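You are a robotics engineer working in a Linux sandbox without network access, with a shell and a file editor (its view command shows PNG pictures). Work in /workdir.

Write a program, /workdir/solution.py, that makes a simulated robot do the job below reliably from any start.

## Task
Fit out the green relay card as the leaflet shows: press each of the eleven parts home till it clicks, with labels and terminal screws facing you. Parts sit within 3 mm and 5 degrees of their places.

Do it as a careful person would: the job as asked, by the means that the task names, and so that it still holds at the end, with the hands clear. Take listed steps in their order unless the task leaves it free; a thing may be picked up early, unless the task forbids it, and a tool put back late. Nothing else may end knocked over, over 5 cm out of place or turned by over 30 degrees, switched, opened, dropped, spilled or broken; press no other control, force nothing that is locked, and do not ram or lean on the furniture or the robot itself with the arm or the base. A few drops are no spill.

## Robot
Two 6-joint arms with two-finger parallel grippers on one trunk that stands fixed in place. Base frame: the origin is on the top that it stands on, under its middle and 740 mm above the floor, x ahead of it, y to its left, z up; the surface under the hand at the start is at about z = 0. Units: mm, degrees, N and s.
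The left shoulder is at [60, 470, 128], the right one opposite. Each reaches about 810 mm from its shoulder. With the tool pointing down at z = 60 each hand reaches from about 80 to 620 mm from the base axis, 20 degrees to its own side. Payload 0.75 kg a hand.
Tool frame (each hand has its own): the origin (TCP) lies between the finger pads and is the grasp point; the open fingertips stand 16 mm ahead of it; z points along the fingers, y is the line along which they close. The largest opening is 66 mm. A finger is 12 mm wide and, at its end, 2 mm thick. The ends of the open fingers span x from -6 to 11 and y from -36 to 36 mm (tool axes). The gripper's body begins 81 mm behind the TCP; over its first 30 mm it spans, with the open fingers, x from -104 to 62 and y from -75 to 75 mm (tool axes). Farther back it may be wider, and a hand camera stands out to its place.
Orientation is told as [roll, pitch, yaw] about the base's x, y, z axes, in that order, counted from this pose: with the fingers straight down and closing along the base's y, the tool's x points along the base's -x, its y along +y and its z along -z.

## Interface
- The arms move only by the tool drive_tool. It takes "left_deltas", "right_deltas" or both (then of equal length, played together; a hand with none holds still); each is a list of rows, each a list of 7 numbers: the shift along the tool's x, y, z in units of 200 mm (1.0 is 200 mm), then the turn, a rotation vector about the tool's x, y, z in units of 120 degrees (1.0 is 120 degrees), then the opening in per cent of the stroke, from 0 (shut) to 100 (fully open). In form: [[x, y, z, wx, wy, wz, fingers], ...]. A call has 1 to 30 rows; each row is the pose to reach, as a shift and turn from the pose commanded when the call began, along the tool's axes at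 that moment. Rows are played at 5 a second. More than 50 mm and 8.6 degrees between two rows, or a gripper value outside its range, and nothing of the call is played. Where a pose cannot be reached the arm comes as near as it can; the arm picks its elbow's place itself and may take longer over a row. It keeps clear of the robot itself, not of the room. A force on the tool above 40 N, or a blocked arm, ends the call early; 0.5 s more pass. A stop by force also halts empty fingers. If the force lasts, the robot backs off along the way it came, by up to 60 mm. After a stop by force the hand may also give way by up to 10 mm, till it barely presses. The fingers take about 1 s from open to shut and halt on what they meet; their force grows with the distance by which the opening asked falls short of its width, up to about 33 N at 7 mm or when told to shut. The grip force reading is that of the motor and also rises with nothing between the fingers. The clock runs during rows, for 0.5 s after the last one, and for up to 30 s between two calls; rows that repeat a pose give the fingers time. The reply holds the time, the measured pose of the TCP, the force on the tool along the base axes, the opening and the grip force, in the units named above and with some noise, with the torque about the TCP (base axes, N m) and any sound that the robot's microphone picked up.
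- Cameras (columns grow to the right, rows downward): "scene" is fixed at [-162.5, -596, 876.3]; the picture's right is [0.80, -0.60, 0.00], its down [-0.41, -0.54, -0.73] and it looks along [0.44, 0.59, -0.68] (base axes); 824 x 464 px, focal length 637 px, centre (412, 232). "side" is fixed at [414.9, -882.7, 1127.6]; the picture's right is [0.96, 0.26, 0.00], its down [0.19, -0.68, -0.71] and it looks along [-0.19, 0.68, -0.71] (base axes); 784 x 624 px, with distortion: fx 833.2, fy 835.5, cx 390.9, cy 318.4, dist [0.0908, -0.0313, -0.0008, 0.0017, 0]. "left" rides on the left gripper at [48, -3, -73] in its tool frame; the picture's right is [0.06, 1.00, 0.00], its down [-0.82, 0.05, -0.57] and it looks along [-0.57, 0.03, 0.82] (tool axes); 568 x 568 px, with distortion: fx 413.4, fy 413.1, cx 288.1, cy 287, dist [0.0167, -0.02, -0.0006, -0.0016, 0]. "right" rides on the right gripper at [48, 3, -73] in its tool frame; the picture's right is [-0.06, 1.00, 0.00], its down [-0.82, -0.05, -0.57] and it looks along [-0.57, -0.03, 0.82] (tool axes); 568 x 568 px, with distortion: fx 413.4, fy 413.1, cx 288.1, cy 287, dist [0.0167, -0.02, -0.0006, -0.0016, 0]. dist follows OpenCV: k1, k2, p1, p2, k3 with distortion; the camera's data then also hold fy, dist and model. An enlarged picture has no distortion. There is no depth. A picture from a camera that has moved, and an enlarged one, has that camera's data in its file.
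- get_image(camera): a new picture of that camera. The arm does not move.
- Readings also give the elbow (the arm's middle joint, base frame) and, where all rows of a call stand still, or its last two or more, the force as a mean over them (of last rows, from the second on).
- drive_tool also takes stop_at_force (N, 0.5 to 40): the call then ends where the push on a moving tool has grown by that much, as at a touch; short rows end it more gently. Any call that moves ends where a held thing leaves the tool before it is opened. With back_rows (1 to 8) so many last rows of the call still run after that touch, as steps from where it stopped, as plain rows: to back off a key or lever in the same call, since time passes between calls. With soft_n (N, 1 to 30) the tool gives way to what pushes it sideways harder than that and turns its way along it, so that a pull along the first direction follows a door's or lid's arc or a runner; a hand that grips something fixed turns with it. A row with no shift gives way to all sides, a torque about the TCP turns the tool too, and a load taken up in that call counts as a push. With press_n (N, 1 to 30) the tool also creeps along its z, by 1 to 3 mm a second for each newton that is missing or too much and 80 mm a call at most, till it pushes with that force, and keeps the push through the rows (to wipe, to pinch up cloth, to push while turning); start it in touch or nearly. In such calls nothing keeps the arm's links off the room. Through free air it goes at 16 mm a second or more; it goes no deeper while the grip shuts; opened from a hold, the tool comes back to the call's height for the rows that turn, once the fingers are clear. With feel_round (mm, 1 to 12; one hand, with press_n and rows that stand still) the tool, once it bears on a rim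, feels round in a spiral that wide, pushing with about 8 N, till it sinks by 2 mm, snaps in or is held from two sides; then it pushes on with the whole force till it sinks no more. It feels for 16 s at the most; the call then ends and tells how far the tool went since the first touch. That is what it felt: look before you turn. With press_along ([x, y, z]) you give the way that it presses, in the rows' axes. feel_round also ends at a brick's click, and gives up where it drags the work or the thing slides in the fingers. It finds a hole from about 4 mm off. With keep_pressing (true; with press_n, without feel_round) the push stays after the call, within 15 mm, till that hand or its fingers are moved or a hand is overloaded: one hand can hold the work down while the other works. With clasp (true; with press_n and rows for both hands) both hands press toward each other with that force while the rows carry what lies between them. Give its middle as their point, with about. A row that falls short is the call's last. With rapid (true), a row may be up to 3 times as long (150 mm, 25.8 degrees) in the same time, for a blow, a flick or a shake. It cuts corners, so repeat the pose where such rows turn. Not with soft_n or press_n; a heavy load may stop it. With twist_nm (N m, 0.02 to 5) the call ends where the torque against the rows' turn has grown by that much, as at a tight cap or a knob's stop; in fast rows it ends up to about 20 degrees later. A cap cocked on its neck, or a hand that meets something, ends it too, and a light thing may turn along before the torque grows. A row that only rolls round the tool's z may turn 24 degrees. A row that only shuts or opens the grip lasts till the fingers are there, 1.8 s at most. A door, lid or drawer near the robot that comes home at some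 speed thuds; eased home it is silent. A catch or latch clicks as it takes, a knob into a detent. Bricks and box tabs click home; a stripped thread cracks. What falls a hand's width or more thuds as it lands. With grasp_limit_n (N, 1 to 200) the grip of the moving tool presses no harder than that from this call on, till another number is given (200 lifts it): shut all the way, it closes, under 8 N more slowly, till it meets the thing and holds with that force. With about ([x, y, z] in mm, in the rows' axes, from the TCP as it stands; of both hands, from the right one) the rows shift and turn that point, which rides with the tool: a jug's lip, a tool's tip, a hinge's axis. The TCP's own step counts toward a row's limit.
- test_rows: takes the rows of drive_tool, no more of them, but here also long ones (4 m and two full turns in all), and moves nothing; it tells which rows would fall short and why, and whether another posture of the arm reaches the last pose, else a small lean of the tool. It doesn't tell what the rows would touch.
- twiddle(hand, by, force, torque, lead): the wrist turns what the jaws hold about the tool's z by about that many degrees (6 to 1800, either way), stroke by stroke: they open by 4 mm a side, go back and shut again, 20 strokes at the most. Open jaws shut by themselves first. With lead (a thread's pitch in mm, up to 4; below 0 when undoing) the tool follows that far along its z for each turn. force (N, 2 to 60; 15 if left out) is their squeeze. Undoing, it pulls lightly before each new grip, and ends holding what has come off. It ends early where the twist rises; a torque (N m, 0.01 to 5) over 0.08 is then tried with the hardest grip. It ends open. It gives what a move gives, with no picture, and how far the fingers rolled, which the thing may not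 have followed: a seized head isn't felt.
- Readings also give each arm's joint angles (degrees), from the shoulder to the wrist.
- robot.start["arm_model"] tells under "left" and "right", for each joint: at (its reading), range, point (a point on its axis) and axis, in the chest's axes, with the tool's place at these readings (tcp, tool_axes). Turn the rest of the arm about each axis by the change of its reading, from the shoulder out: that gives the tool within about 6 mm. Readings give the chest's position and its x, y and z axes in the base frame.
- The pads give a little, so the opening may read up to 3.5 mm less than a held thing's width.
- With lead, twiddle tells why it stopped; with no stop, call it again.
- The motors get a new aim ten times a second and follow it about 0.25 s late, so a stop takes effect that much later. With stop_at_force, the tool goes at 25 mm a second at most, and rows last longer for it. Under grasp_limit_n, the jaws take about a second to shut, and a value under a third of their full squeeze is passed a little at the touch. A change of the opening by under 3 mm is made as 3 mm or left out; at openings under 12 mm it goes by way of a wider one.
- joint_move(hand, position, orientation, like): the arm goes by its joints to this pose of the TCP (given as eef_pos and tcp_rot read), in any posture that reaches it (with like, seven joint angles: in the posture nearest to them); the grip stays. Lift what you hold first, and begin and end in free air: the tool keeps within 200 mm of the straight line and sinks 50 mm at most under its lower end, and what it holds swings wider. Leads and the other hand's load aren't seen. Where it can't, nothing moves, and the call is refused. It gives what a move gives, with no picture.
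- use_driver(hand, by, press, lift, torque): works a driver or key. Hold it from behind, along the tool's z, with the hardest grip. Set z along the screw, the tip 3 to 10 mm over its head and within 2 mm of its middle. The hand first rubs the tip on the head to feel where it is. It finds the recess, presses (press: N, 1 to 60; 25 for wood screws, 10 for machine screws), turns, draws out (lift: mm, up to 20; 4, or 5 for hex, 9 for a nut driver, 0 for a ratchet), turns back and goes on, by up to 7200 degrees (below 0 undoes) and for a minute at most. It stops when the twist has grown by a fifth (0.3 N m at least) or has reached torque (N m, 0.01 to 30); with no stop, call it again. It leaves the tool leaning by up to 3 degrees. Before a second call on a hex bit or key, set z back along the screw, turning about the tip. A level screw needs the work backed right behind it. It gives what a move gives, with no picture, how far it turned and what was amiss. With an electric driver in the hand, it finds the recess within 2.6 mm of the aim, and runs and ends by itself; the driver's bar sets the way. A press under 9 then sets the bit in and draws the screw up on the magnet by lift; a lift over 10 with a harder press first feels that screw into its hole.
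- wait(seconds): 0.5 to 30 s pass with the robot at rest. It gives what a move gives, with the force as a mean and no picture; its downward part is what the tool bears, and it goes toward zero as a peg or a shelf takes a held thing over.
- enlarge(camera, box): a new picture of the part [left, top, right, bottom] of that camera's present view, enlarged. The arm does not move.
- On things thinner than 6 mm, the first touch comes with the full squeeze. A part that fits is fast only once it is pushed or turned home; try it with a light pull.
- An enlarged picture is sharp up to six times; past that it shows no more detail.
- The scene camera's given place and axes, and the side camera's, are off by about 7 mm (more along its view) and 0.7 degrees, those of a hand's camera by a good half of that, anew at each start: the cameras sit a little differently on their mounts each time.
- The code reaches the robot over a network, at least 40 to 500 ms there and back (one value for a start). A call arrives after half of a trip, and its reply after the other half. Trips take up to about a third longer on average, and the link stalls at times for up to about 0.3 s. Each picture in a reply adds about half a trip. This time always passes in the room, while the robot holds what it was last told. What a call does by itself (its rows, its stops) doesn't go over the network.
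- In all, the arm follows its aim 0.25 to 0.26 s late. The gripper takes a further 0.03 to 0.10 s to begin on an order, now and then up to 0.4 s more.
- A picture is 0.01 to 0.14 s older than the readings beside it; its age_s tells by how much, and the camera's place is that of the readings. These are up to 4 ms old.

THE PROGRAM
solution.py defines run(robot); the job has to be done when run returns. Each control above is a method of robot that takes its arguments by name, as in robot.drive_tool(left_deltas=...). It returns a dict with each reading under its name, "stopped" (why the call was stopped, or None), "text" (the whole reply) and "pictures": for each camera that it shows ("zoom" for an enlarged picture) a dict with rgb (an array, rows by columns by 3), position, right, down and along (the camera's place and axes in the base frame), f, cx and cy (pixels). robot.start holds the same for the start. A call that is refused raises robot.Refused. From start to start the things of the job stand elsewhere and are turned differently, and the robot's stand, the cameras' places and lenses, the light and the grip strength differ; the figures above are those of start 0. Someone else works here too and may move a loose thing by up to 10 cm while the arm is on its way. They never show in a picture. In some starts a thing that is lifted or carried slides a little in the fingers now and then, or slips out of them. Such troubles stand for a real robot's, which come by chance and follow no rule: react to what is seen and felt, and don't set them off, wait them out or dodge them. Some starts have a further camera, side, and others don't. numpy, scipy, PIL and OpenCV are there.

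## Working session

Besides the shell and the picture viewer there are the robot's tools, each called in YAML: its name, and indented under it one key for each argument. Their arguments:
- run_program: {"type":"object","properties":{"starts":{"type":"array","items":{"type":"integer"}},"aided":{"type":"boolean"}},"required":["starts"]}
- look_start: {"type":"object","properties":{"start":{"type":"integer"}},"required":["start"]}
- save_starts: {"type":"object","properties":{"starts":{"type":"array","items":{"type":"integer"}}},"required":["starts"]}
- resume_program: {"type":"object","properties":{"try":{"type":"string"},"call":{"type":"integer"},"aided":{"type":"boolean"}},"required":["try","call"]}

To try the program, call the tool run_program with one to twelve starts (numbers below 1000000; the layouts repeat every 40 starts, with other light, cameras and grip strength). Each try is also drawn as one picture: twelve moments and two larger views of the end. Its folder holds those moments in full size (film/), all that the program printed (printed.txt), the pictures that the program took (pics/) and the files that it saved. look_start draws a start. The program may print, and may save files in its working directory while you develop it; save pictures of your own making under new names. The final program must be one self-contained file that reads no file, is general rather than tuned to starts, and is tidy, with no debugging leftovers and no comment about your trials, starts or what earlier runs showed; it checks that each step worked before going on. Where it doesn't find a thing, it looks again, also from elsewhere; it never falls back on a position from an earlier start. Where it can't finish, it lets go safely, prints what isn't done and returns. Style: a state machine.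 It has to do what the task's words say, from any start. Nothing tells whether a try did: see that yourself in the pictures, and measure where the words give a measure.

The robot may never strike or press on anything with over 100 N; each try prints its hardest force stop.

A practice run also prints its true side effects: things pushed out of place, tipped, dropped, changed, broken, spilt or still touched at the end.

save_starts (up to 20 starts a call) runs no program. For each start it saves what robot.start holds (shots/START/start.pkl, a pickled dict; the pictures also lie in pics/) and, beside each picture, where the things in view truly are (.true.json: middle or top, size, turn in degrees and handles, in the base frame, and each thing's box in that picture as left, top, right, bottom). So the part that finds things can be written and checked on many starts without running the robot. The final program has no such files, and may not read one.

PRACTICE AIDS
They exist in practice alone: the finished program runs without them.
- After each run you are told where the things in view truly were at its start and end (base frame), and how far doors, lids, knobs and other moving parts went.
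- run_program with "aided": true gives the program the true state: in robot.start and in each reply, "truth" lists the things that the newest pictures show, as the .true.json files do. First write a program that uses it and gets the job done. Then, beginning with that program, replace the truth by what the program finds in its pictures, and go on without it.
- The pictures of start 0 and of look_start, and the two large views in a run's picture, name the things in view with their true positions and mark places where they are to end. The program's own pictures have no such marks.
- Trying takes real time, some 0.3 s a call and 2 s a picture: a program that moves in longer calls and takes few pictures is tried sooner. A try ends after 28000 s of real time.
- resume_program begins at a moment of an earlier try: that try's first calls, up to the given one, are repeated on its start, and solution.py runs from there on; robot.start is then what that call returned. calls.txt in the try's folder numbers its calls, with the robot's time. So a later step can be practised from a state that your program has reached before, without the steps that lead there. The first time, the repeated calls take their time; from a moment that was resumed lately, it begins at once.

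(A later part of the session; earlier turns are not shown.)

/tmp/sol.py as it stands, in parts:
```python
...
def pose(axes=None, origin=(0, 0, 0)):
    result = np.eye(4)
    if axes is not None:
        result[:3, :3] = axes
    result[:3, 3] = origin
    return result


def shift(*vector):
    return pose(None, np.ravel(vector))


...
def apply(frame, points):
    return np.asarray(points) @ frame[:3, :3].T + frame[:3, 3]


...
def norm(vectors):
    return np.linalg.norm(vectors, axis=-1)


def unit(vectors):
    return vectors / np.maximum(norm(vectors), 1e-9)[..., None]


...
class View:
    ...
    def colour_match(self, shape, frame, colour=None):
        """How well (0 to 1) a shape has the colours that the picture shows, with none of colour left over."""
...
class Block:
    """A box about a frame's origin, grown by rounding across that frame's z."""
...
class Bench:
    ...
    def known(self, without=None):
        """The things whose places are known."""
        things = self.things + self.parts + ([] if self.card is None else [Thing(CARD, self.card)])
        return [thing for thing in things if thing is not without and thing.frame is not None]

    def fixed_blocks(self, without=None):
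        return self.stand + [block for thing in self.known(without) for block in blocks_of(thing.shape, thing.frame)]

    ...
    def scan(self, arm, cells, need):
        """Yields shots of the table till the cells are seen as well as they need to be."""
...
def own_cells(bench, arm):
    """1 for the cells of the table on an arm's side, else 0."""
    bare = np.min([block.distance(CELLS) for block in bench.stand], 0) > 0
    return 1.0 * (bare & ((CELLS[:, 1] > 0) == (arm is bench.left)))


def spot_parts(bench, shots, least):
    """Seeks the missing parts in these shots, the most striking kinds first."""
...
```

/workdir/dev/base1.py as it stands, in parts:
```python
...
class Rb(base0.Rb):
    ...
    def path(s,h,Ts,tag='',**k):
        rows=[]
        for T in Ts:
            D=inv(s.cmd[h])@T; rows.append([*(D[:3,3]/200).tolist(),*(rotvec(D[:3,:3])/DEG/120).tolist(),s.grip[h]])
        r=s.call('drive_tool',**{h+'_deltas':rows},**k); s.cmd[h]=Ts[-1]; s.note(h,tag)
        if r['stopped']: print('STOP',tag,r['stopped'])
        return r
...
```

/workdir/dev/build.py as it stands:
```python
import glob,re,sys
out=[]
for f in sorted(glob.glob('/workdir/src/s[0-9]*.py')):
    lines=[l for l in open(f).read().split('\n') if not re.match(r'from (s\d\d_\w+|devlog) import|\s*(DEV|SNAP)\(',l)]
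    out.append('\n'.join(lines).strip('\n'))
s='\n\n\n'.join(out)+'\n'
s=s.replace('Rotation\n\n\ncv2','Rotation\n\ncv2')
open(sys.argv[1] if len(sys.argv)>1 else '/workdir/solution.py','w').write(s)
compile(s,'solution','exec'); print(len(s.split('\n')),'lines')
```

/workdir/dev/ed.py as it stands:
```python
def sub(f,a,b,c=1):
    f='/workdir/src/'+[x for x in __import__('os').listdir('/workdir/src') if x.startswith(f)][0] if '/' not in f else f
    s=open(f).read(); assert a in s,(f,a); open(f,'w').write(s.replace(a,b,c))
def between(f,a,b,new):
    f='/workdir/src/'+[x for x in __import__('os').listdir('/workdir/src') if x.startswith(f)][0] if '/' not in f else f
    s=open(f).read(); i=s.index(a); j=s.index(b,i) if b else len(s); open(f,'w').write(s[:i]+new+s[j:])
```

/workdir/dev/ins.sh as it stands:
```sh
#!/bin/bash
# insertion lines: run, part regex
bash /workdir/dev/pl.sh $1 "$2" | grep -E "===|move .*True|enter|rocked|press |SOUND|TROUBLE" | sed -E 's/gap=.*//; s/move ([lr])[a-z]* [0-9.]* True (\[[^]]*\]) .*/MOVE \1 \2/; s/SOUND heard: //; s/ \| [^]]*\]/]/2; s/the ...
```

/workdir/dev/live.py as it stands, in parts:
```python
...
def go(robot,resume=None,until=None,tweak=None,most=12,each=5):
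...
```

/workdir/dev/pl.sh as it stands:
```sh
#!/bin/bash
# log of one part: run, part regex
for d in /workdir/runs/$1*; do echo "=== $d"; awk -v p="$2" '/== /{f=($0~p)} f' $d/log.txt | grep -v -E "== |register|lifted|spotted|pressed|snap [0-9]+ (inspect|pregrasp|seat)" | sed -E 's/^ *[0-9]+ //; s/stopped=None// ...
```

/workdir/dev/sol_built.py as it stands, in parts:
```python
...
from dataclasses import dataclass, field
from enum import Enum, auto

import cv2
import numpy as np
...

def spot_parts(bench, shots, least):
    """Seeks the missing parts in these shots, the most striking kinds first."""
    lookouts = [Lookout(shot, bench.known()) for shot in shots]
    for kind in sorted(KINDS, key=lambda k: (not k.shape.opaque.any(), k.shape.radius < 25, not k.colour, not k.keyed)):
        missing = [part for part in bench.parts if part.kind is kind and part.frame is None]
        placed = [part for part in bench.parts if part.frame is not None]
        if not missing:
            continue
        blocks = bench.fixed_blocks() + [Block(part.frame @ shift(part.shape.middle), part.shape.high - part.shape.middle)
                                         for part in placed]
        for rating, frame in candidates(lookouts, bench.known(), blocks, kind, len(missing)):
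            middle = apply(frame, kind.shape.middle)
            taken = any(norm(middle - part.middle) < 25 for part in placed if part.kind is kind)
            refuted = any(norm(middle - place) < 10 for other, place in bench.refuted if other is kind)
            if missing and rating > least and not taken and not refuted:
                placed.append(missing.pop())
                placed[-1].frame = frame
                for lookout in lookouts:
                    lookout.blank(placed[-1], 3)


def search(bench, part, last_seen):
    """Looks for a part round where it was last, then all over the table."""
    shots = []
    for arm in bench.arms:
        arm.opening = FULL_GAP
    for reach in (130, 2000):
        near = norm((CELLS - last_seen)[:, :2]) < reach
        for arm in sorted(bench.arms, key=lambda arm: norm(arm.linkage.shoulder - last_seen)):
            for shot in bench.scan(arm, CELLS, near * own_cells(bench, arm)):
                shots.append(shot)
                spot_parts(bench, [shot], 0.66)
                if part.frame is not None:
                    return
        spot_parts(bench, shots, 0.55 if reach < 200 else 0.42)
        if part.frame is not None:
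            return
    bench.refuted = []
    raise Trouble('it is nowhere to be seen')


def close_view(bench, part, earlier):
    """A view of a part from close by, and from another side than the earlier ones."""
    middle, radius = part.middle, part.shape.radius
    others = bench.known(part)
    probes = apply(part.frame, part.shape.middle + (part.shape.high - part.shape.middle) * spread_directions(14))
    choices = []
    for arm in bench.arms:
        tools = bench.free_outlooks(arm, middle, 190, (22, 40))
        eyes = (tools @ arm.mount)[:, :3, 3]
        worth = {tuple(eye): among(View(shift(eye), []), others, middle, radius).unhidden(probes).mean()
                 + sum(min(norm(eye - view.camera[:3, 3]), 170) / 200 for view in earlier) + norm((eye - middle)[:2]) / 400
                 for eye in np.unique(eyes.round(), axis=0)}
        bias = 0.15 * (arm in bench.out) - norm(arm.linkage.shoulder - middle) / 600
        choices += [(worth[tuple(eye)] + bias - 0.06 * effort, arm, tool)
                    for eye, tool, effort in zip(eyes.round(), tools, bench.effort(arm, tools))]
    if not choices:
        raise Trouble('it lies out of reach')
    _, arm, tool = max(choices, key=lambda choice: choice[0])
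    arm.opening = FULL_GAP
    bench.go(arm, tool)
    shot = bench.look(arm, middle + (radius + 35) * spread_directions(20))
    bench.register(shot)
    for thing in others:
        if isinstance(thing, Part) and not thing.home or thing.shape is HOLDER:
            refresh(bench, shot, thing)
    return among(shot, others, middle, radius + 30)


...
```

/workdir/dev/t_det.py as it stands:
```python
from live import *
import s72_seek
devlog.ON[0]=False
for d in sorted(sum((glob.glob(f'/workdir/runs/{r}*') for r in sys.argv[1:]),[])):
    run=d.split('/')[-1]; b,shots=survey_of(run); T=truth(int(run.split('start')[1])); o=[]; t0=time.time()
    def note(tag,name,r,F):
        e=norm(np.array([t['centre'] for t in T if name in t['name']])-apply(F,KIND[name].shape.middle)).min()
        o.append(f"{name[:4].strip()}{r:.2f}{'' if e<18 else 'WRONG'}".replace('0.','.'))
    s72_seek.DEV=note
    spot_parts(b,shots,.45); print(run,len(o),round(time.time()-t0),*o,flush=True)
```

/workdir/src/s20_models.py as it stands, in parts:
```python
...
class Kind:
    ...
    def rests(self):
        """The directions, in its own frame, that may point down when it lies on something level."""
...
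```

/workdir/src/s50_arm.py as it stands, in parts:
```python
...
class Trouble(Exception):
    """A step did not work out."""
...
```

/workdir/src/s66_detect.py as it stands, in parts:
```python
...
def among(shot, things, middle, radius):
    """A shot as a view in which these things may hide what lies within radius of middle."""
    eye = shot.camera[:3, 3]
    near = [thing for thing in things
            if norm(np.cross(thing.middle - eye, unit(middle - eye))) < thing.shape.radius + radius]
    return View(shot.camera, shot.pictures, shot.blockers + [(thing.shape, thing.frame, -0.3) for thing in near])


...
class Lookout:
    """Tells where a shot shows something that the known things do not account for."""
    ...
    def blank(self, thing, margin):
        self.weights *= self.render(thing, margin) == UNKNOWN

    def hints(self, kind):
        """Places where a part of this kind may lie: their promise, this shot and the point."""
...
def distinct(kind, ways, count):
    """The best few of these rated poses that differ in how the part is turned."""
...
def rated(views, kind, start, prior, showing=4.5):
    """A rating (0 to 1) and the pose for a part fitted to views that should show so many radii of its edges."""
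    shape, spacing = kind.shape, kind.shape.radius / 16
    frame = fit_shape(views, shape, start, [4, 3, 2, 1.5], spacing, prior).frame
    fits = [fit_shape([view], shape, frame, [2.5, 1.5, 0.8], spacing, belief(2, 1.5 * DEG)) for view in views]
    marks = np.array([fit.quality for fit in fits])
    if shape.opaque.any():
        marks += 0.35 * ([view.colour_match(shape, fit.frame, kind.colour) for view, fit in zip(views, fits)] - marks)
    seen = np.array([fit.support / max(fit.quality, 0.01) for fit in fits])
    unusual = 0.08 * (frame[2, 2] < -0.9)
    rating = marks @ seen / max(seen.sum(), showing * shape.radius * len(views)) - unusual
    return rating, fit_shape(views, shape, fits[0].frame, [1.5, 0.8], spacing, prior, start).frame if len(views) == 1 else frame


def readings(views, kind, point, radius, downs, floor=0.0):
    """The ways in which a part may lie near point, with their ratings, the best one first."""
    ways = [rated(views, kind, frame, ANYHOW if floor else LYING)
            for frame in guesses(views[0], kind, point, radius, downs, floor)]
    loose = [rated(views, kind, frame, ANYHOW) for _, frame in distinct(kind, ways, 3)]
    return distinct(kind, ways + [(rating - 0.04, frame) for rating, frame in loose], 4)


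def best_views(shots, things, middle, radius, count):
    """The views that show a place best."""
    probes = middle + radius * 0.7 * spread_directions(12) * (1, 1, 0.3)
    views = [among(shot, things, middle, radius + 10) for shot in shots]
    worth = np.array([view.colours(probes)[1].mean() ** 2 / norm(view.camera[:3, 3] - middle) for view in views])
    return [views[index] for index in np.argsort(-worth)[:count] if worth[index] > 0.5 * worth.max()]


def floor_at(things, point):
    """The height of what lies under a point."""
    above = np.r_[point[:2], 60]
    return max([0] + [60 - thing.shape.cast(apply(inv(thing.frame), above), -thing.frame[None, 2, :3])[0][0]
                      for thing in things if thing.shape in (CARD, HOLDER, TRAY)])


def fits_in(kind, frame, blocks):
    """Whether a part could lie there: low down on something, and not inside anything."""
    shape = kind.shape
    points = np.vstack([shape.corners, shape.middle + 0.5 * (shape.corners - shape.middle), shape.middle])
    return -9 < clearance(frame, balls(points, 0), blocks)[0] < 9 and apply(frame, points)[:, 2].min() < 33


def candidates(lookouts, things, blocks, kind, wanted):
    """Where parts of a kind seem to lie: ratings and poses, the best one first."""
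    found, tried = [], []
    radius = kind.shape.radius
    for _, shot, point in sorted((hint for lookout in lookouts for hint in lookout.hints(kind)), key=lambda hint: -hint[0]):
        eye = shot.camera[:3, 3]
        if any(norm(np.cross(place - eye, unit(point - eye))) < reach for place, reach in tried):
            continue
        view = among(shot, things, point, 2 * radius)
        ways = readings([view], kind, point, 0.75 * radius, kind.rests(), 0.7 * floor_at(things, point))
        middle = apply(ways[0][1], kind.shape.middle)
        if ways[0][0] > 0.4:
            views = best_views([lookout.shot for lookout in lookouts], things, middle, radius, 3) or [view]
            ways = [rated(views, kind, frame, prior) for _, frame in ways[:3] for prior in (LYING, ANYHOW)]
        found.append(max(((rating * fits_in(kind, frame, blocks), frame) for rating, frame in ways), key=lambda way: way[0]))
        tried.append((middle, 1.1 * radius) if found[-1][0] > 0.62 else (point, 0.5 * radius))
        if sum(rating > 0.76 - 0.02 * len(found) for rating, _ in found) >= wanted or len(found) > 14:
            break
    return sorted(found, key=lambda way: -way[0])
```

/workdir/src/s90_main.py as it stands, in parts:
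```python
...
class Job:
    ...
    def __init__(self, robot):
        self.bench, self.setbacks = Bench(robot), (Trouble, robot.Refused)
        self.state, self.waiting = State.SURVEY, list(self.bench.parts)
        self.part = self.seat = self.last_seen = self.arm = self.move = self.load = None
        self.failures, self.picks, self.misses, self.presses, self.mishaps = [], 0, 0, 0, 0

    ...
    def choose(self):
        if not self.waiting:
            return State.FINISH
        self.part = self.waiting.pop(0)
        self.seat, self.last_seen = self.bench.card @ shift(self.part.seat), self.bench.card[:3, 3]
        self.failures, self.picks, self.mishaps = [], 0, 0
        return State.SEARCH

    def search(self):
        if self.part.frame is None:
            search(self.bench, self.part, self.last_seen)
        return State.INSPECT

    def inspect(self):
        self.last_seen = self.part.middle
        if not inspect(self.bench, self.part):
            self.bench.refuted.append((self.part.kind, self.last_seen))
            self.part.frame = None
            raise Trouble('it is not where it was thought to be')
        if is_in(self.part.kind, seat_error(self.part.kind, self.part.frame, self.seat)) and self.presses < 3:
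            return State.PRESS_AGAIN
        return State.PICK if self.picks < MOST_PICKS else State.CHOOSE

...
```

View /workdir/v/a.png

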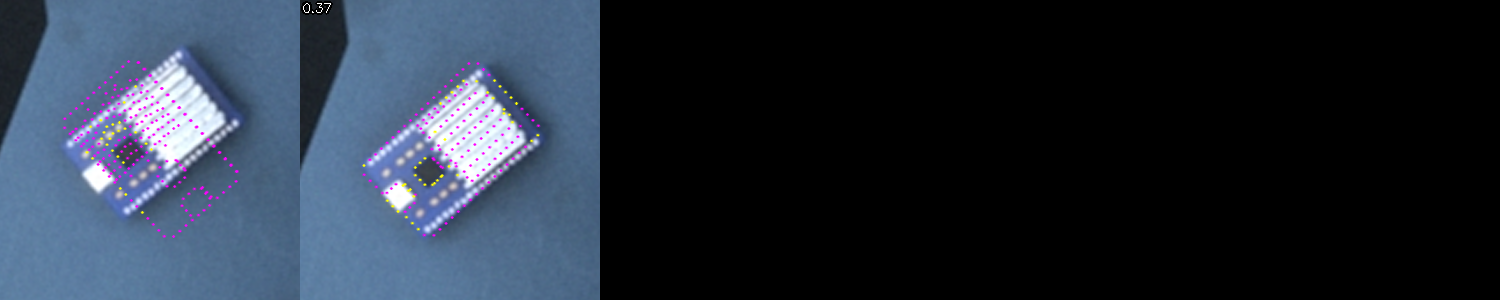

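```bash
cd /workdir/dev; cat > _e.py <<'E'
from ed import *
sub('s66',"""        marks += 0.35 * ([view.colour_match(shape, fit.frame, kind.colour) for view, fit in zip(views, fits)] - marks)""",
"""        colours = np.array([view.colour_match(shape, fit.frame, kind.colour) for view, fit in zip(views, fits)])
        marks += 0.35 * np.minimum(colours - marks, 1 if kind.colour else 0.1)""")
between('s66',"def candidates",None,'''def candidates(lookouts, things, kind, wanted, possible):
    """Where parts of a kind seem to lie, among the possible poses: ratings and poses, the best one first."""
    found, tried = [], []
    radius = kind.shape.radius
    for _, shot, point in sorted((hint for lookout in lookouts for hint in lookout.hints(kind)), key=lambda hint: -hint[0]):
        eye = shot.camera[:3, 3]
        if any(norm(np.cross(place - eye, unit(point - eye))) < reach for place, reach in tried):
            continue
        view, floor = among(shot, things, point, 2 * radius), 0.7 * floor_at(things, point)
        ways = readings([view], kind, point, 0.75 * radius, kind.rests(), floor)
        middle = apply(ways[0][1], kind.shape.middle)
        views = best_views([lookout.shot for lookout in lookouts], things, middle, radius, 3) or [view]
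        if ways[0][0] < 0.6 and len(found) < wanted + 2 and views[0].camera is not view.camera:
            ways = distinct(kind, ways + readings(views[:1], kind, middle, 0.75 * radius, kind.rests(), floor), 3)
        if ways[0][0] > 0.4:
            ways = [rated(views, kind, frame, prior) for _, frame in ways[:3] for prior in (LYING, ANYHOW)]
        found.append(max(((rating * possible(frame), frame) for rating, frame in ways), key=lambda way: way[0]))
        tried.append((middle, 1.1 * radius) if found[-1][0] > 0.62 else (point, 0.5 * radius))
        if sum(rating > 0.76 - 0.02 * len(found) for rating, _ in found) >= wanted or len(found) > 14:
            break
    return sorted(found, key=lambda way: -way[0])
''')
between('s72',"def spot_parts","def close_view",'''def spot_parts(bench, shots, least):
    """Seeks the missing parts in these shots, the most striking kinds first."""
    lookouts = [Lookout(shot, bench.known()) for shot in shots]
    for kind in sorted(KINDS, key=lambda k: (not k.shape.opaque.any(), k.shape.radius < 25, not k.colour, not k.keyed)):
        missing = [part for part in bench.parts if part.kind is kind and part.frame is None]
        if not missing:
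            continue
        possible = partial(could_lie, bench, kind)
        for rating, frame in candidates(lookouts, bench.known(), kind, len(missing), possible):
            if missing and rating > least and possible(frame):
                part = missing.pop()
                part.frame = frame
                DEV('spotted', kind.name, rating, frame)
                for lookout in lookouts:
                    lookout.blank(part, 3)


def could_lie(bench, kind, frame):
    """Whether a missing part could have this pose."""
    middle = apply(frame, kind.shape.middle)
    placed = [part for part in bench.parts if part.frame is not None]
    if (any(norm(middle - part.middle) < 25 for part in placed if part.kind is kind)
            or any(norm(middle - place) < 10 for other, place in bench.refuted if other is kind)):
        return False
    boxes = [Block(part.frame @ shift(part.shape.middle), part.shape.high - part.shape.middle) for part in placed]
    return fits_in(kind, frame, bench.fixed_blocks() + boxes)


def search(bench, part, last_seen, doubt):
    """Looks for a part round where it was last, then all over the table; the further, the more doubt there is."""
    shots = []
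    for arm in bench.arms:
        arm.opening = FULL_GAP
    for reach, least in ((130, 0.55 + 0.1 * doubt), (2000, 0.42)):
        near = norm((CELLS - last_seen)[:, :2]) < reach
        for arm in sorted(bench.arms, key=lambda arm: norm(arm.linkage.shoulder - last_seen)):
            for shot in bench.scan(arm, CELLS, near * own_cells(bench, arm)):
                shots.append(shot)
                spot_parts(bench, [shot], 0.66 + 0.04 * doubt)
                if part.frame is not None:
                    return
        spot_parts(bench, shots, least)
        if part.frame is not None:
            return
    bench.refuted = []
    raise Trouble('it is nowhere to be seen')


''')
sub('s00',"from enum import Enum, auto\n","from enum import Enum, auto\nfrom functools import partial\n")
sub('s90',"""            search(self.bench, self.part, self.last_seen)
""","""            self.searches += 1
            search(self.bench, self.part, self.last_seen, self.searches - 1)
""")
sub('s90',"""        self.last_seen = self.part.middle
        if not inspect(self.bench, self.part):
            self.bench.refuted.append((self.part.kind, self.last_seen))
            self.part.frame = None
            raise Trouble('it is not where it was thought to be')
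""","""        place = self.part.middle
        if not self.searches:
            self.last_seen = place
        if not inspect(self.bench, self.part):
            self.bench.refuted.append((self.part.kind, place))
            self.part.frame = None
            raise Trouble('it is not where it was thought to be')
        self.searches = 0
""")
sub('s90',"self.failures, self.picks, self.mishaps = [], 0, 0","self.failures, self.picks, self.searches, self.mishaps = [], 0, 0, 0")
sub('s90',"""        self.failures, self.picks, self.misses, self.presses, self.mishaps = [], 0, 0, 0, 0""","""        self.picks = self.searches = self.misses = self.presses = self.mishaps = 0
        self.failures = []""")
E
python _e.py; (python t_det.py 029 030_start7 > /tmp/d1.txt 2>&1 &) ; python t_det.py 030_start[456] ; sleep 5; cat /tmp/d1.txt
```

```text
030_start41 11 56 proc.71 time.76 rela.80 rela.80 rela.46 gree.56 oran.68 red.72 beig.81 grey.88 fuse.92
030_start48 11 31 proc.78 time.81 rela.78 rela.71 rela.64 gree.65 oran.77 red.78 beig.78 grey.82 fuse.79
030_start55 11 29 proc.74 time.78 rela.81 rela.78 rela.68 gree.80 oran.69 red.73 beig.83 grey.70 fuse.72
030_start56 11 40 proc.74 time.67 rela.69 rela.68 rela.54 gree.70 oran.73 red.77 beig.70 grey.72 fuse.76
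030_start59 11 30 proc.73 time.73 rela.78 rela.73 rela.70 gree.72 oran.71 red.71 beig.68 grey.76 fuse.80
030_start66 11 72 proc.52 time.69 rela.71 rela.69 rela.68 gree.50 oran.69 red.71 beig.77 grey.76 fuse.79
029_start0 11 32 proc.71 time.79 rela.83 rela.77 rela.59 gree.80 oran.73 red.76 beig.73 grey.79 fuse.88
029_start15 11 26 proc.79 time.86 rela.77 rela.72 rela.53 gree.81 oran.74 red.80 beig.91 grey.79 fuse.85
029_start3 11 38 proc.74 time.73 rela.84 rela.73 rela.65 gree.81 oran.72 red.61 beig.65 grey.85 fuse.74
029_start4 11 41 proc.76 time.77 rela.81 rela.74 rela.59 gree.71 oran.81 red.71 beig.77 grey.61 fuse.90
030_start70 11 62 proc.73 time.70 rela.77 rela.69 rela.67 gree.59 oran.56WRONG red.67 beig.49 grey.54 fuse.65
030_start74 10 57 time.71 rela.73 rela.65 rela.64 gree.67 oran.74 red.64 beig.73 grey.76WRONG fuse.80
```

```bash
cd /workdir/dev; cat > _e.py <<'E'
from ed import *
sub('s72',"""                    return
        spot_parts(bench, shots, least)
""","""                    return
        for other in bench.parts:
            if reach == np.inf and not other.home:
                other.frame = None  # the missing part may have been taken for this one
        spot_parts(bench, shots, least)
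""")
sub('s72',"(2000, 0.42)","(np.inf, 0.42)")
E
python _e.py; cat > ../solution.py <<'E'
import sys; sys.path.insert(0,'/workdir/dev')
import live
def run(robot): live.go(robot)
E
```

```text
(no output)
```

run_program:
  starts: [56,59,70,74]

```text
start 56: the program ran to its end; ended at 829 s after 522 calls; force stops 0; side effects: none; picture: runs/034_start56/film.png
truly, at the start (base frame, mm): plug-in relay middle [197.0, 392.0, 21.0], turned 145.0 degrees; plug-in relay middle [127.0, 166.0, 21.0], turned 46.0 degrees; plug-in relay middle [405.0, 40.0, 21.0], turned -68.0 degrees; timer module middle [316.0, 256.0, 24.0], turned -37.0 degrees; processor module middle [271.0, 373.0, 11.0], turned -89.0 degrees; orange terminal block middle [325.0, -67.0, 12.0], turned 87.0 degrees; green terminal block middle [100.0, -104.0, 8.0], turned 130.0 degrees; grey terminal block middle [366.0, -7.0, 8.0], turned -83.0 degrees; red fuse middle [358.0, -79.0, 3.0], turned -176.0 degrees; beige fuse middle [172.0, -115.0, 3.0], turned 56.0 degrees; fuse cover middle [170.0, -257.0, 16.0], turned -118.0 degrees; parts holder middle [310.0, -135.0, 7.0], turned -90.0 degrees; leaflet middle [547.0, 93.0, 133.0], turned -89.0 degrees; scrap tray middle [280.0, -365.0, 15.0], turned -90.0 degrees; clogged element middle [390.0, -440.0, 18.0], turned 90.0 degrees
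truly, at the end (base frame, mm): plug-in relay middle [310.0, 99.0, 41.0], turned -90.0 degrees; plug-in relay middle [310.0, 157.0, 41.0], turned -90.0 degrees; plug-in relay middle [310.0, -17.0, 41.0], turned -90.0 degrees; timer module middle [310.0, 41.0, 44.0], turned -90.0 degrees; processor module middle [252.0, 15.0, 27.0], turned -90.0 degrees; orange terminal block middle [189.0, 155.0, 31.0], turned -90.0 degrees; green terminal block middle [189.0, 90.0, 31.0], turned -90.0 degrees; grey terminal block middle [189.0, 5.0, 31.0], turned -90.0 degrees; red fuse middle [252.0, 145.0, 31.0], turned 90.0 degrees; beige fuse middle [252.0, 119.0, 31.0], turned -90.0 degrees; fuse cover middle [252.0, 132.0, 32.0], turned -90.0 degrees; clogged element middle [390.0, -440.0, 18.0], turned 90.0 degrees; scrap tray middle [280.0, -365.0, 15.0], turned -90.0 degrees; leaflet middle [541.0, -560.0, 133.0], turned -90.0 degrees; parts holder middle [310.0, -135.0, 7.0], turned -90.0 degrees
green terminal block: it has slid too far in the fingers
All eleven parts are home.

start 59: the program ran to its end; ended at 831 s after 518 calls; force stops 0; side effects: none; picture: runs/034_start59/film.png
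truly, at the start (base frame, mm): plug-in relay middle [380.0, 150.0, 21.0], turned -38.0 degrees; plug-in relay middle [195.0, 361.0, 21.0], turned -92.0 degrees; plug-in relay middle [313.0, 365.0, 21.0], turned -178.0 degrees; timer module middle [250.0, 321.0, 24.0], turned 51.0 degrees; processor module middle [310.0, 432.0, 11.0], turned 10.0 degrees; orange terminal block middle [150.0, -77.0, 8.0], turned 134.0 degrees; green terminal block middle [428.0, -194.0, 8.0], turned -106.0 degrees; grey terminal block middle [405.0, -253.0, 12.0], turned 153.0 degrees; red fuse middle [283.0, -161.0, 3.0], turned -114.0 degrees; beige fuse middle [319.0, -67.0, 9.0], turned -27.0 degrees; fuse cover middle [270.0, -244.0, 16.0], turned 26.0 degrees; parts holder middle [301.0, -102.0, 7.0], turned -87.0 degrees; leaflet middle [526.0, 146.0, 133.0], turned -87.0 degrees; scrap tray middle [280.0, -365.0, 15.0], turned -90.0 degrees; clogged element middle [390.0, -440.0, 18.0], turned 90.0 degrees
truly, at the end (base frame, mm): plug-in relay middle [310.0, 99.0, 41.0], turned -90.0 degrees; plug-in relay middle [310.0, 157.0, 41.0], turned -90.0 degrees; plug-in relay middle [310.0, -17.0, 41.0], turned -90.0 degrees; timer module middle [310.0, 41.0, 44.0], turned -90.0 degrees; processor module middle [252.0, 15.0, 27.0], turned -90.0 degrees; orange terminal block middle [189.0, 155.0, 31.0], turned -90.0 degrees; green terminal block middle [189.0, 90.0, 31.0], turned -90.0 degrees; grey terminal block middle [189.0, 5.0, 31.0], turned -90.0 degrees; red fuse middle [252.0, 145.0, 31.0], turned 90.0 degrees; beige fuse middle [252.0, 119.0, 31.0], turned -90.0 degrees; fuse cover middle [252.0, 132.0, 32.0], turned 90.0 degrees; clogged element middle [390.0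, -440.0, 18.0], turned 90.0 degrees; scrap tray middle [280.0, -365.0, 15.0], turned -90.0 degrees; leaflet middle [541.0, -560.0, 133.0], turned -90.0 degrees; parts holder middle [301.0, -105.0, 7.0], turned -88.0 degrees; leaflet middle [526.0, 146.0, 133.0], turned -87.0 degrees
All eleven parts are home.

start 70: the program ran to its end; ended at 801 s after 449 calls; force stops 0; side effects: none; picture: runs/034_start70/film.png
truly, at the start (base frame, mm): plug-in relay middle [254.0, 399.0, 21.0], turned 115.0 degrees; plug-in relay middle [394.0, 92.0, 21.0], turned -165.0 degrees; plug-in relay middle [389.0, 11.0, 21.0], turned 59.0 degrees; timer module middle [101.0, 308.0, 24.0], turned 63.0 degrees; processor module middle [271.0, 258.0, 11.0], turned -158.0 degrees; orange terminal block middle [133.0, -113.0, 12.0], turned 138.0 degrees; green terminal block middle [135.0, -13.0, 8.0], turned -44.0 degrees; grey terminal block middle [81.0, -197.0, 12.0], turned 1.0 degrees; red fuse middle [254.0, -76.0, 7.0], turned 89.0 degrees; beige fuse middle [147.0, -144.0, 10.0], turned -83.0 degrees; fuse cover middle [114.0, -53.0, 16.0], turned -153.0 degrees; parts holder middle [310.0, -135.0, 7.0], turned -90.0 degrees; leaflet middle [546.0, 74.0, 133.0], turned -89.0 degrees; scrap tray middle [280.0, -365.0, 15.0], turned -90.0 degrees; clogged element middle [390.0, -440.0, 18.0], turned 90.0 degrees
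truly, at the end (base frame, mm): plug-in relay middle [310.0, 157.0, 41.0], turned -90.0 degrees; plug-in relay middle [310.0, 99.0, 41.0], turned -90.0 degrees; plug-in relay middle [310.0, -17.0, 41.0], turned -90.0 degrees; timer module middle [310.0, 41.0, 44.0], turned -90.0 degrees; processor module middle [252.0, 15.0, 27.0], turned -90.0 degrees; orange terminal block middle [189.0, 155.0, 31.0], turned -90.0 degrees; green terminal block middle [189.0, 90.0, 31.0], turned -90.0 degrees; grey terminal block middle [189.0, 5.0, 31.0], turned -90.0 degrees; red fuse middle [252.0, 145.0, 31.0], turned 90.0 degrees; beige fuse middle [252.0, 119.0, 31.0], turned 90.0 degrees; fuse cover middle [252.0, 132.0, 32.0], turned 90.0 degrees; clogged element middle [390.0, -440.0, 18.0], turned 90.0 degrees; scrap tray middle [280.0, -365.0, 15.0], turned -90.0 degrees; leaflet middle [541.0, -560.0, 133.0], turned -90.0 degrees; parts holder middle [310.0, -135.0, 7.0], turned -90.0 degrees
All eleven parts are home.

start 74: the program ran to its end; ended at 855 s after 549 calls; force stops 0; side effects: none; picture: runs/034_start74/film.png
truly, at the start (base frame, mm): plug-in relay middle [106.0, 136.0, 21.0], turned -67.0 degrees; plug-in relay middle [368.0, 35.0, 21.0], turned 147.0 degrees; plug-in relay middle [260.0, 404.0, 21.0], turned -8.0 degrees; timer module middle [256.0, 328.0, 24.0], turned -43.0 degrees; processor module middle [353.0, 309.0, 11.0], turned -93.0 degrees; orange terminal block middle [413.0, -253.0, 12.0], turned 46.0 degrees; green terminal block middle [337.0, -278.0, 8.0], turned -139.0 degrees; grey terminal block middle [120.0, -112.0, 12.0], turned 64.0 degrees; red fuse middle [338.0, -134.0, 12.0], turned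 -167.0 degrees; beige fuse middle [355.0, 158.0, 10.0], turned -167.0 degrees; fuse cover middle [262.0, -261.0, 16.0], turned 7.0 degrees; parts holder middle [319.0, -132.0, 7.0], turned -77.0 degrees; leaflet middle [541.0, 111.0, 133.0], turned -89.0 degrees; scrap tray middle [280.0, -365.0, 15.0], turned -90.0 degrees; clogged element middle [390.0, -440.0, 18.0], turned 90.0 degrees
truly, at the end (base frame, mm): plug-in relay middle [310.0, 157.0, 41.0], turned -90.0 degrees; plug-in relay middle [310.0, -17.0, 41.0], turned -90.0 degrees; plug-in relay middle [310.0, 99.0, 41.0], turned -90.0 degrees; timer module middle [310.0, 41.0, 44.0], turned -90.0 degrees; processor module middle [252.0, 15.0, 27.0], turned -90.0 degrees; orange terminal block middle [189.0, 155.0, 31.0], turned -90.0 degrees; green terminal block middle [189.0, 90.0, 31.0], turned -90.0 degrees; grey terminal block middle [189.0, 5.0, 31.0], turned -90.0 degrees; red fuse middle [252.0, 145.0, 31.0], turned 91.0 degrees; beige fuse middle [252.0, 119.0, 31.0], turned 90.0 degrees; fuse cover middle [252.0, 132.0, 32.0], turned 90.0 degrees; clogged element middle [390.0, -440.0, 18.0], turned 90.0 degrees; scrap tray middle [280.0, -365.0, 15.0], turned -90.0 degrees; leaflet middle [541.0, -560.0, 133.0], turned -90.0 degrees; parts holder middle [318.0, -132.0, 7.0], turned -77.0 degrees
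red fuse: it has slid too far in the fingers
All eleven parts are home.
```

```bash
cd /workdir; cp solution.py dev/stub.py; python dev/build.py; wc -l solution.py; grep -n "DEV\|SNAP\|open(\|import " solution.py; cp solution.py dev/good_034.py; bash dev/ins.sh 034 "fuse|terminal" | cut -c1-250
```

```text
2473 lines
2472 solution.py
7:import itertools
8:from dataclasses import dataclass, field
9:from enum import Enum, auto
10:from functools import partial
12:import cv2
13:import numpy as np
14:from scipy.spatial import ConvexHull
15:from scipy.spatial.transform import Rotation

=== /workdir/runs/034_start56
#125 MOVE r [-14.1 0.0 23.9 | 169.2 0.0 61.6]
#143 enter [0.2 -0.2 7.3 | 0.3 -0.1 -0.1] F[-0.2 -2.4 5.1] r [-0.3 0.0 5.3] p4[-0.0 -0.1 -0.9] p4[-0.0 -0.2 -0.5] p5.6 [-0.0 0.0 -0.5] p7.2 [-0.0 -0.1 -0.5] snap p8.8 [-0.3 -1.3 -4.3]
#158 MOVE l [-15.7 0.0 21.4 | 163.1 0.0 76.1]
#177 enter [0.4 -0.1 7.7 | 0.3 -0.3 0.0] F[-1.5 3.2 6.6] r [1.0 -0.4 5.1] p4[-0.3 -1.0 -1.2] p4[-0.4 -0.8 -0.9] p4[-0.6 -1.0 -0.3] snap p5.6 [-0.3 -1.4 -3.3]
#197 MOVE r [2.4 0.0 34.7 | 177.3 0.0 -31.3]
#214 enter [0.2 -0.6 5.9 | -0.1 -0.1 0.2] F[-0.3 1.2 1.2] r [0.1 -0.4 2.6] p10[-0.1 -0.1 -1.4] p10[-0.4 -0.1 0.0] p12.8 [-0.3 -0.1 -0.3] snap p15.6 [-0.1 0.4 -0.8]
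#365 MOVE r [12.3 0.0 27.7 | 0.0 -145.0 0.0]
#382 enter [-0.2 0.3 4.0 | 0.0 0.1 0.0] F[-0.7 0.9 2.0] r [0.1 -0.4 0.4] p14[-0.4 -0.1 -1.3] p14[-0.4 -0.2 -0.0] p17.6 [-0.3 -0.2 -0.0] p21.2 [-0.4 -0.2 -0.0] snap p24.8 [-0.6 -0.1 -0.0]
#420 MOVE l [0.0 14.7 27.7 | 107.3 -107.3 33.8]
#434 TROUBLE it has slid too far in the fingers
#465 MOVE l [0.0 14.7 27.7 | 107.3 -107.3 33.8]
#482 enter [0.1 0.1 6.2 | 0.1 -0.2 0.2] F[0.4 -0.4 5.9] r [-0.0 -0.3 1.2] snap p14[-0.0 0.1 -2.0]
#495 MOVE l [5.1 0.0 35.6 | 0.0 -170.0 0.0]
#513 enter [-0.2 0.3 6.6 | 0.0 -0.0 -0.2] F[-1.8 2.2 9.6] r [-0.1 -0.3 1.1] snap p14[0.0 -0.0 -1.3]
=== /workdir/runs/034_start59
#124 MOVE r [-14.1 0.0 23.9 | 169.2 0.0 61.6]
#141 enter [0.7 -0.2 7.0 | -0.2 -0.2 -0.1] F[0.0 -3.0 7.6] r [-0.1 -0.0 4.8] p4[0.0 0.0 -1.2] p4[0.0 0.0 -0.2] p5.6 [-0.0 0.0 -0.5] p7.2 [0.0 -0.1 -0.5] snap p8.8 [-0.1 -1.3 -3.6]
#208 MOVE l [0.0 -12.7 23.5 | -100.8 -100.8 -41.8]
#225 enter [-0.1 0.5 6.6 | 0.1 -0.0 0.2] F[0.4 -1.6 3.5] r [-0.1 0.4 3.9] p4[0.5 -0.2 -1.5] p4[0.4 0.0 -0.5] snap p5.6 [0.6 -0.0 -3.5]
#244 MOVE r [-2.4 0.0 34.7 | 0.0 160.0 0.0]
#259 enter [-0.2 0.6 5.4 | 0.0 -0.0 0.1] F[0.6 -0.5 1.4] r [-0.3 0.2 1.2] p10[-0.2 -0.4 0.0] p12.8 [-0.3 -0.3 -0.2] p15.6 [-0.3 -0.4 -0.0] snap p18.4 [-0.1 0.0 -0.7]
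#385 MOVE r [-0.6 0.0 35.6 | 179.3 0.0 -15.7]
#400 enter [0.3 -0.4 4.4 | -0.0 -0.0 0.2] F[-0.1 0.4 1.4] r [0.5 -0.4 1.6] snap p14[0.0 -0.3 -1.0]
#436 MOVE l [0.0 14.7 27.7 | 107.3 -107.3 33.8]
#456 enter [0.6 -0.8 7.9 | -0.5 -0.5 -0.1] F[-0.1 1.0 11.5] r [0.1 -1.5 3.0] snap p14[-0.8 0.0 -2.3]
#491 MOVE l [0.0 -10.9 26.6 | -104.1 -104.1 -37.9]
#509 enter [-0.2 -0.5 3.5 | -0.0 -0.2 0.2] F[-0.4 -0.2 1.6] r [0.2 -0.3 0.9] snap p14[0.0 0.2 -0.9]
=== /workdir/runs/034_start70
#128 MOVE r [-14.1 0.0 23.9 | 169.2 0.0 61.6]
#146 enter [1.2 -0.4 7.2 | -0.2 -0.4 0.2] F[-1.3 -3.5 7.1] r [-1.0 0.2 5.8] p4[-0.1 -0.3 -1.1] p4[-0.0 -0.7 -1.7] p4[-0.0 -0.1 -0.0] p5.6 [0.2 -0.1 -0.1] p7.2 [0.0 -0.3 -0.4] snap p8.8 [-0.0 -0.3 -3.0]
#162 MOVE r [0.0 -12.7 23.5 | -100.8 -100.8 -41.8]
#179 enter [0.1 0.6 4.9 | 0.1 0.0 -0.0] F[-0.3 3.7 5.5] r [0.1 0.2 2.5] p4[0.1 0.0 -0.0] snap p5.6 [0.2 -0.0 -4.0]
#199 MOVE l [-3.5 0.0 34.5 | 180.0 0.0 -0.0]
#216 enter [-0.7 0.2 10.5 | 0.1 0.3 0.5] F[-1.3 2.8 11.5] r [0.3 0.2 3.7] snap p10[0.3 -0.1 -4.0]
#341 MOVE r [-3.5 0.0 35.2 | 180.0 0.0 -0.0]
#357 enter [0.0 0.1 6.9 | -0.2 0.1 0.1] F[0.2 -0.3 10.0] r [1.1 -0.7 1.1] snap p14[-0.1 -0.4 -1.0]
#391 MOVE l [0.0 8.7 34.4 | 122.1 -122.1 10.7]
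#407 enter [0.4 0.4 6.0 | 0.1 -0.2 0.1] F[-1.2 1.8 8.3] r [-0.7 0.1 0.4] snap p14[0.4 0.1 -1.5]
#420 MOVE l [0.0 -2.5 33.6 | -124.7 -124.7 -5.4]
#440 enter [-0.0 -0.2 4.1 | 0.0 -0.0 -0.1] F[-1.6 -1.2 1.3] r [0.2 -0.5 0.2] snap p14[0.0 -0.3 -1.2]
=== /workdir/runs/034_start74
#103 MOVE r [7.0 0.0 29.9 | 175.7 0.0 -39.0]
#119 enter [-0.4 -0.1 7.1 | 0.2 0.2 0.0] F[-0.4 0.5 4.0] r [-0.1 -0.2 5.2] p4[-0.3 -0.8 -0.1] p5.6 [-0.2 -1.1 -0.3] p7.2 [-0.2 -3.9 -1.0]
#127 TROUBLE it has slid too far in the fingers
#137 MOVE l [0.0 -2.0 29.4 | 124.7 124.7 -5.4]
#154 enter [0.3 -0.7 6.0 | -0.2 0.1 0.2] F[-0.2 0.8 4.0] r [0.0 -0.6 4.4] p4[0.4 -0.2 -1.5] p4[0.6 -0.1 -0.3] snap p5.6 [0.5 -0.0 -3.3]
#189 MOVE l [0.0 -11.8 24.7 | -104.1 -104.1 -37.9]
#208 enter [-0.2 -0.4 6.0 | -0.1 0.1 0.2] F[1.1 -1.0 2.4] r [-0.1 -0.2 4.1] p4[0.1 -0.1 -1.9] p4[0.2 -0.2 -0.0] snap p5.6 [0.1 -0.2 -3.5]
#231 MOVE r [-2.4 0.0 34.7 | 0.0 160.0 0.0]
#246 enter [-0.7 0.4 3.8 | 0.2 0.0 -0.1] F[0.6 2.3 0.3] r [-0.2 0.3 1.2] p10[-0.4 -0.9 0.0] snap p12.8 [0.2 -0.3 -1.3]
#370 MOVE l [4.9 0.0 34.9 | 0.0 -175.0 0.0]
#387 enter [-0.2 -1.0 4.3 | 0.1 -0.3 -0.1] F[-0.5 0.3 1.3] r [0.3 -1.3 0.4] p14[-0.9 -0.0 -0.4] snap p17.6 [-0.3 -0.1 -0.9]
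#449 MOVE l [0.0 1.8 35.6 | 122.1 122.1 -10.7]
#465 enter [0.4 -0.4 6.2 | -0.1 -0.3 0.0] F[-0.9 1.8 8.7] r [-0.1 -0.5 1.9] snap p14[-0.3 0.1 -2.5]
#524 MOVE l [0.0 15.7 26.6 | 104.1 -104.1 37.9]
#540 enter [0.1 0.1 3.9 | 0.2 -0.2 0.0] F[-0.2 -0.4 1.4] r [0.8 0.4 0.8] snap p14[0.6 -0.4 -1.0]
```

run_program:
  starts: [106,117]

```text
start 106: the program ran to its end; ended at 802 s after 522 calls; force stops 1, the hardest at 40 N; side effects: none; picture: runs/035_start106/film.png
truly, at the start (base frame, mm): plug-in relay middle [368.0, 91.0, 21.0], turned -33.0 degrees; plug-in relay middle [212.0, 299.0, 21.0], turned -84.0 degrees; plug-in relay middle [157.0, 262.0, 21.0], turned 61.0 degrees; timer module middle [336.0, 252.0, 24.0], turned 34.0 degrees; processor module middle [282.0, 407.0, 11.0], turned 4.0 degrees; orange terminal block middle [463.0, -223.0, 12.0], turned -150.0 degrees; green terminal block middle [243.0, -68.0, 12.0], turned -165.0 degrees; grey terminal block middle [315.0, -206.0, 12.0], turned 34.0 degrees; red fuse middle [207.0, -249.0, 3.0], turned -4.0 degrees; beige fuse middle [69.0, -76.0, 3.0], turned -47.0 degrees; fuse cover middle [391.0, -47.0, 16.0], turned -18.0 degrees; parts holder middle [310.0, -135.0, 7.0], turned -90.0 degrees; leaflet middle [544.0, 135.0, 133.0], turned -90.0 degrees; scrap tray middle [280.0, -365.0, 15.0], turned -90.0 degrees; clogged element middle [390.0, -440.0, 18.0], turned 90.0 degrees
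truly, at the end (base frame, mm): plug-in relay middle [310.0, -17.0, 41.0], turned -90.0 degrees; plug-in relay middle [310.0, 157.0, 41.0], turned -90.0 degrees; plug-in relay middle [310.0, 99.0, 41.0], turned -90.0 degrees; timer module middle [310.0, 41.0, 44.0], turned -90.0 degrees; processor module middle [252.0, 15.0, 27.0], turned -90.0 degrees; orange terminal block middle [189.0, 155.0, 31.0], turned -90.0 degrees; green terminal block middle [189.0, 90.0, 31.0], turned -90.0 degrees; grey terminal block middle [189.0, 5.0, 31.0], turned -90.0 degrees; red fuse middle [252.0, 145.0, 31.0], turned 90.0 degrees; beige fuse middle [252.0, 119.0, 31.0], turned 90.0 degrees; fuse cover middle [252.0, 132.0, 32.0], turned 90.0 degrees; clogged element middle [390.0, -440.0, 18.0], turned 90.0 degrees; scrap tray middle [280.0, -365.0, 15.0], turned -90.0 degrees; leaflet middle [541.0, -560.0, 133.0], turned -90.0 degrees; parts holder middle [310.0, -135.0, 7.0], turned -90.0 degrees; leaflet middle [544.0, 135.0, 133.0], turned -90.0 degrees
All eleven parts are home.

start 117: the program ran to its end; ended at 703 s after 461 calls; force stops 0; side effects: none; picture: runs/035_start117/film.png
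truly, at the start (base frame, mm): plug-in relay middle [145.0, 278.0, 21.0], turned 0.0 degrees; plug-in relay middle [195.0, 363.0, 21.0], turned 156.0 degrees; plug-in relay middle [387.0, 170.0, 21.0], turned -180.0 degrees; timer module middle [144.0, 127.0, 24.0], turned 166.0 degrees; processor module middle [379.0, 401.0, 11.0], turned -147.0 degrees; orange terminal block middle [214.0, -265.0, 12.0], turned -53.0 degrees; green terminal block middle [319.0, -70.0, 8.0], turned -180.0 degrees; grey terminal block middle [360.0, -40.0, 12.0], turned -65.0 degrees; red fuse middle [437.0, -243.0, 3.0], turned 29.0 degrees; beige fuse middle [398.0, 89.0, 3.0], turned 109.0 degrees; fuse cover middle [117.0, -93.0, 16.0], turned 106.0 degrees; parts holder middle [310.0, -135.0, 7.0], turned -90.0 degrees; leaflet middle [541.0, 70.0, 133.0], turned -90.0 degrees; scrap tray middle [280.0, -365.0, 15.0], turned -90.0 degrees; clogged element middle [390.0, -440.0, 18.0], turned 90.0 degrees
truly, at the end (base frame, mm): plug-in relay middle [310.0, 99.0, 41.0], turned -90.0 degrees; plug-in relay middle [310.0, 157.0, 41.0], turned -90.0 degrees; plug-in relay middle [310.0, -17.0, 41.0], turned -90.0 degrees; timer module middle [310.0, 41.0, 44.0], turned -90.0 degrees; processor module middle [252.0, 15.0, 27.0], turned -90.0 degrees; orange terminal block middle [189.0, 155.0, 31.0], turned -90.0 degrees; green terminal block middle [189.0, 90.0, 31.0], turned -90.0 degrees; grey terminal block middle [189.0, 5.0, 31.0], turned -90.0 degrees; red fuse middle [252.0, 145.0, 31.0], turned 90.0 degrees; beige fuse middle [252.0, 119.0, 31.0], turned -90.0 degrees; fuse cover middle [252.0, 132.0, 32.0], turned 90.0 degrees; clogged element middle [390.0,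 -440.0, 18.0], turned 90.0 degrees; scrap tray middle [280.0, -365.0, 15.0], turned -90.0 degrees; leaflet middle [541.0, -560.0, 133.0], turned -90.0 degrees; parts holder middle [310.0, -135.0, 7.0], turned -90.0 degrees
All eleven parts are home.
```

```bash
cd /workdir; cp dev/stub.py solution.py; df -h /workdir | tail -1; du -sh runs
```

```text
/dev/vda        252G  7.7G   74G  10% /
6.0G	runs
```

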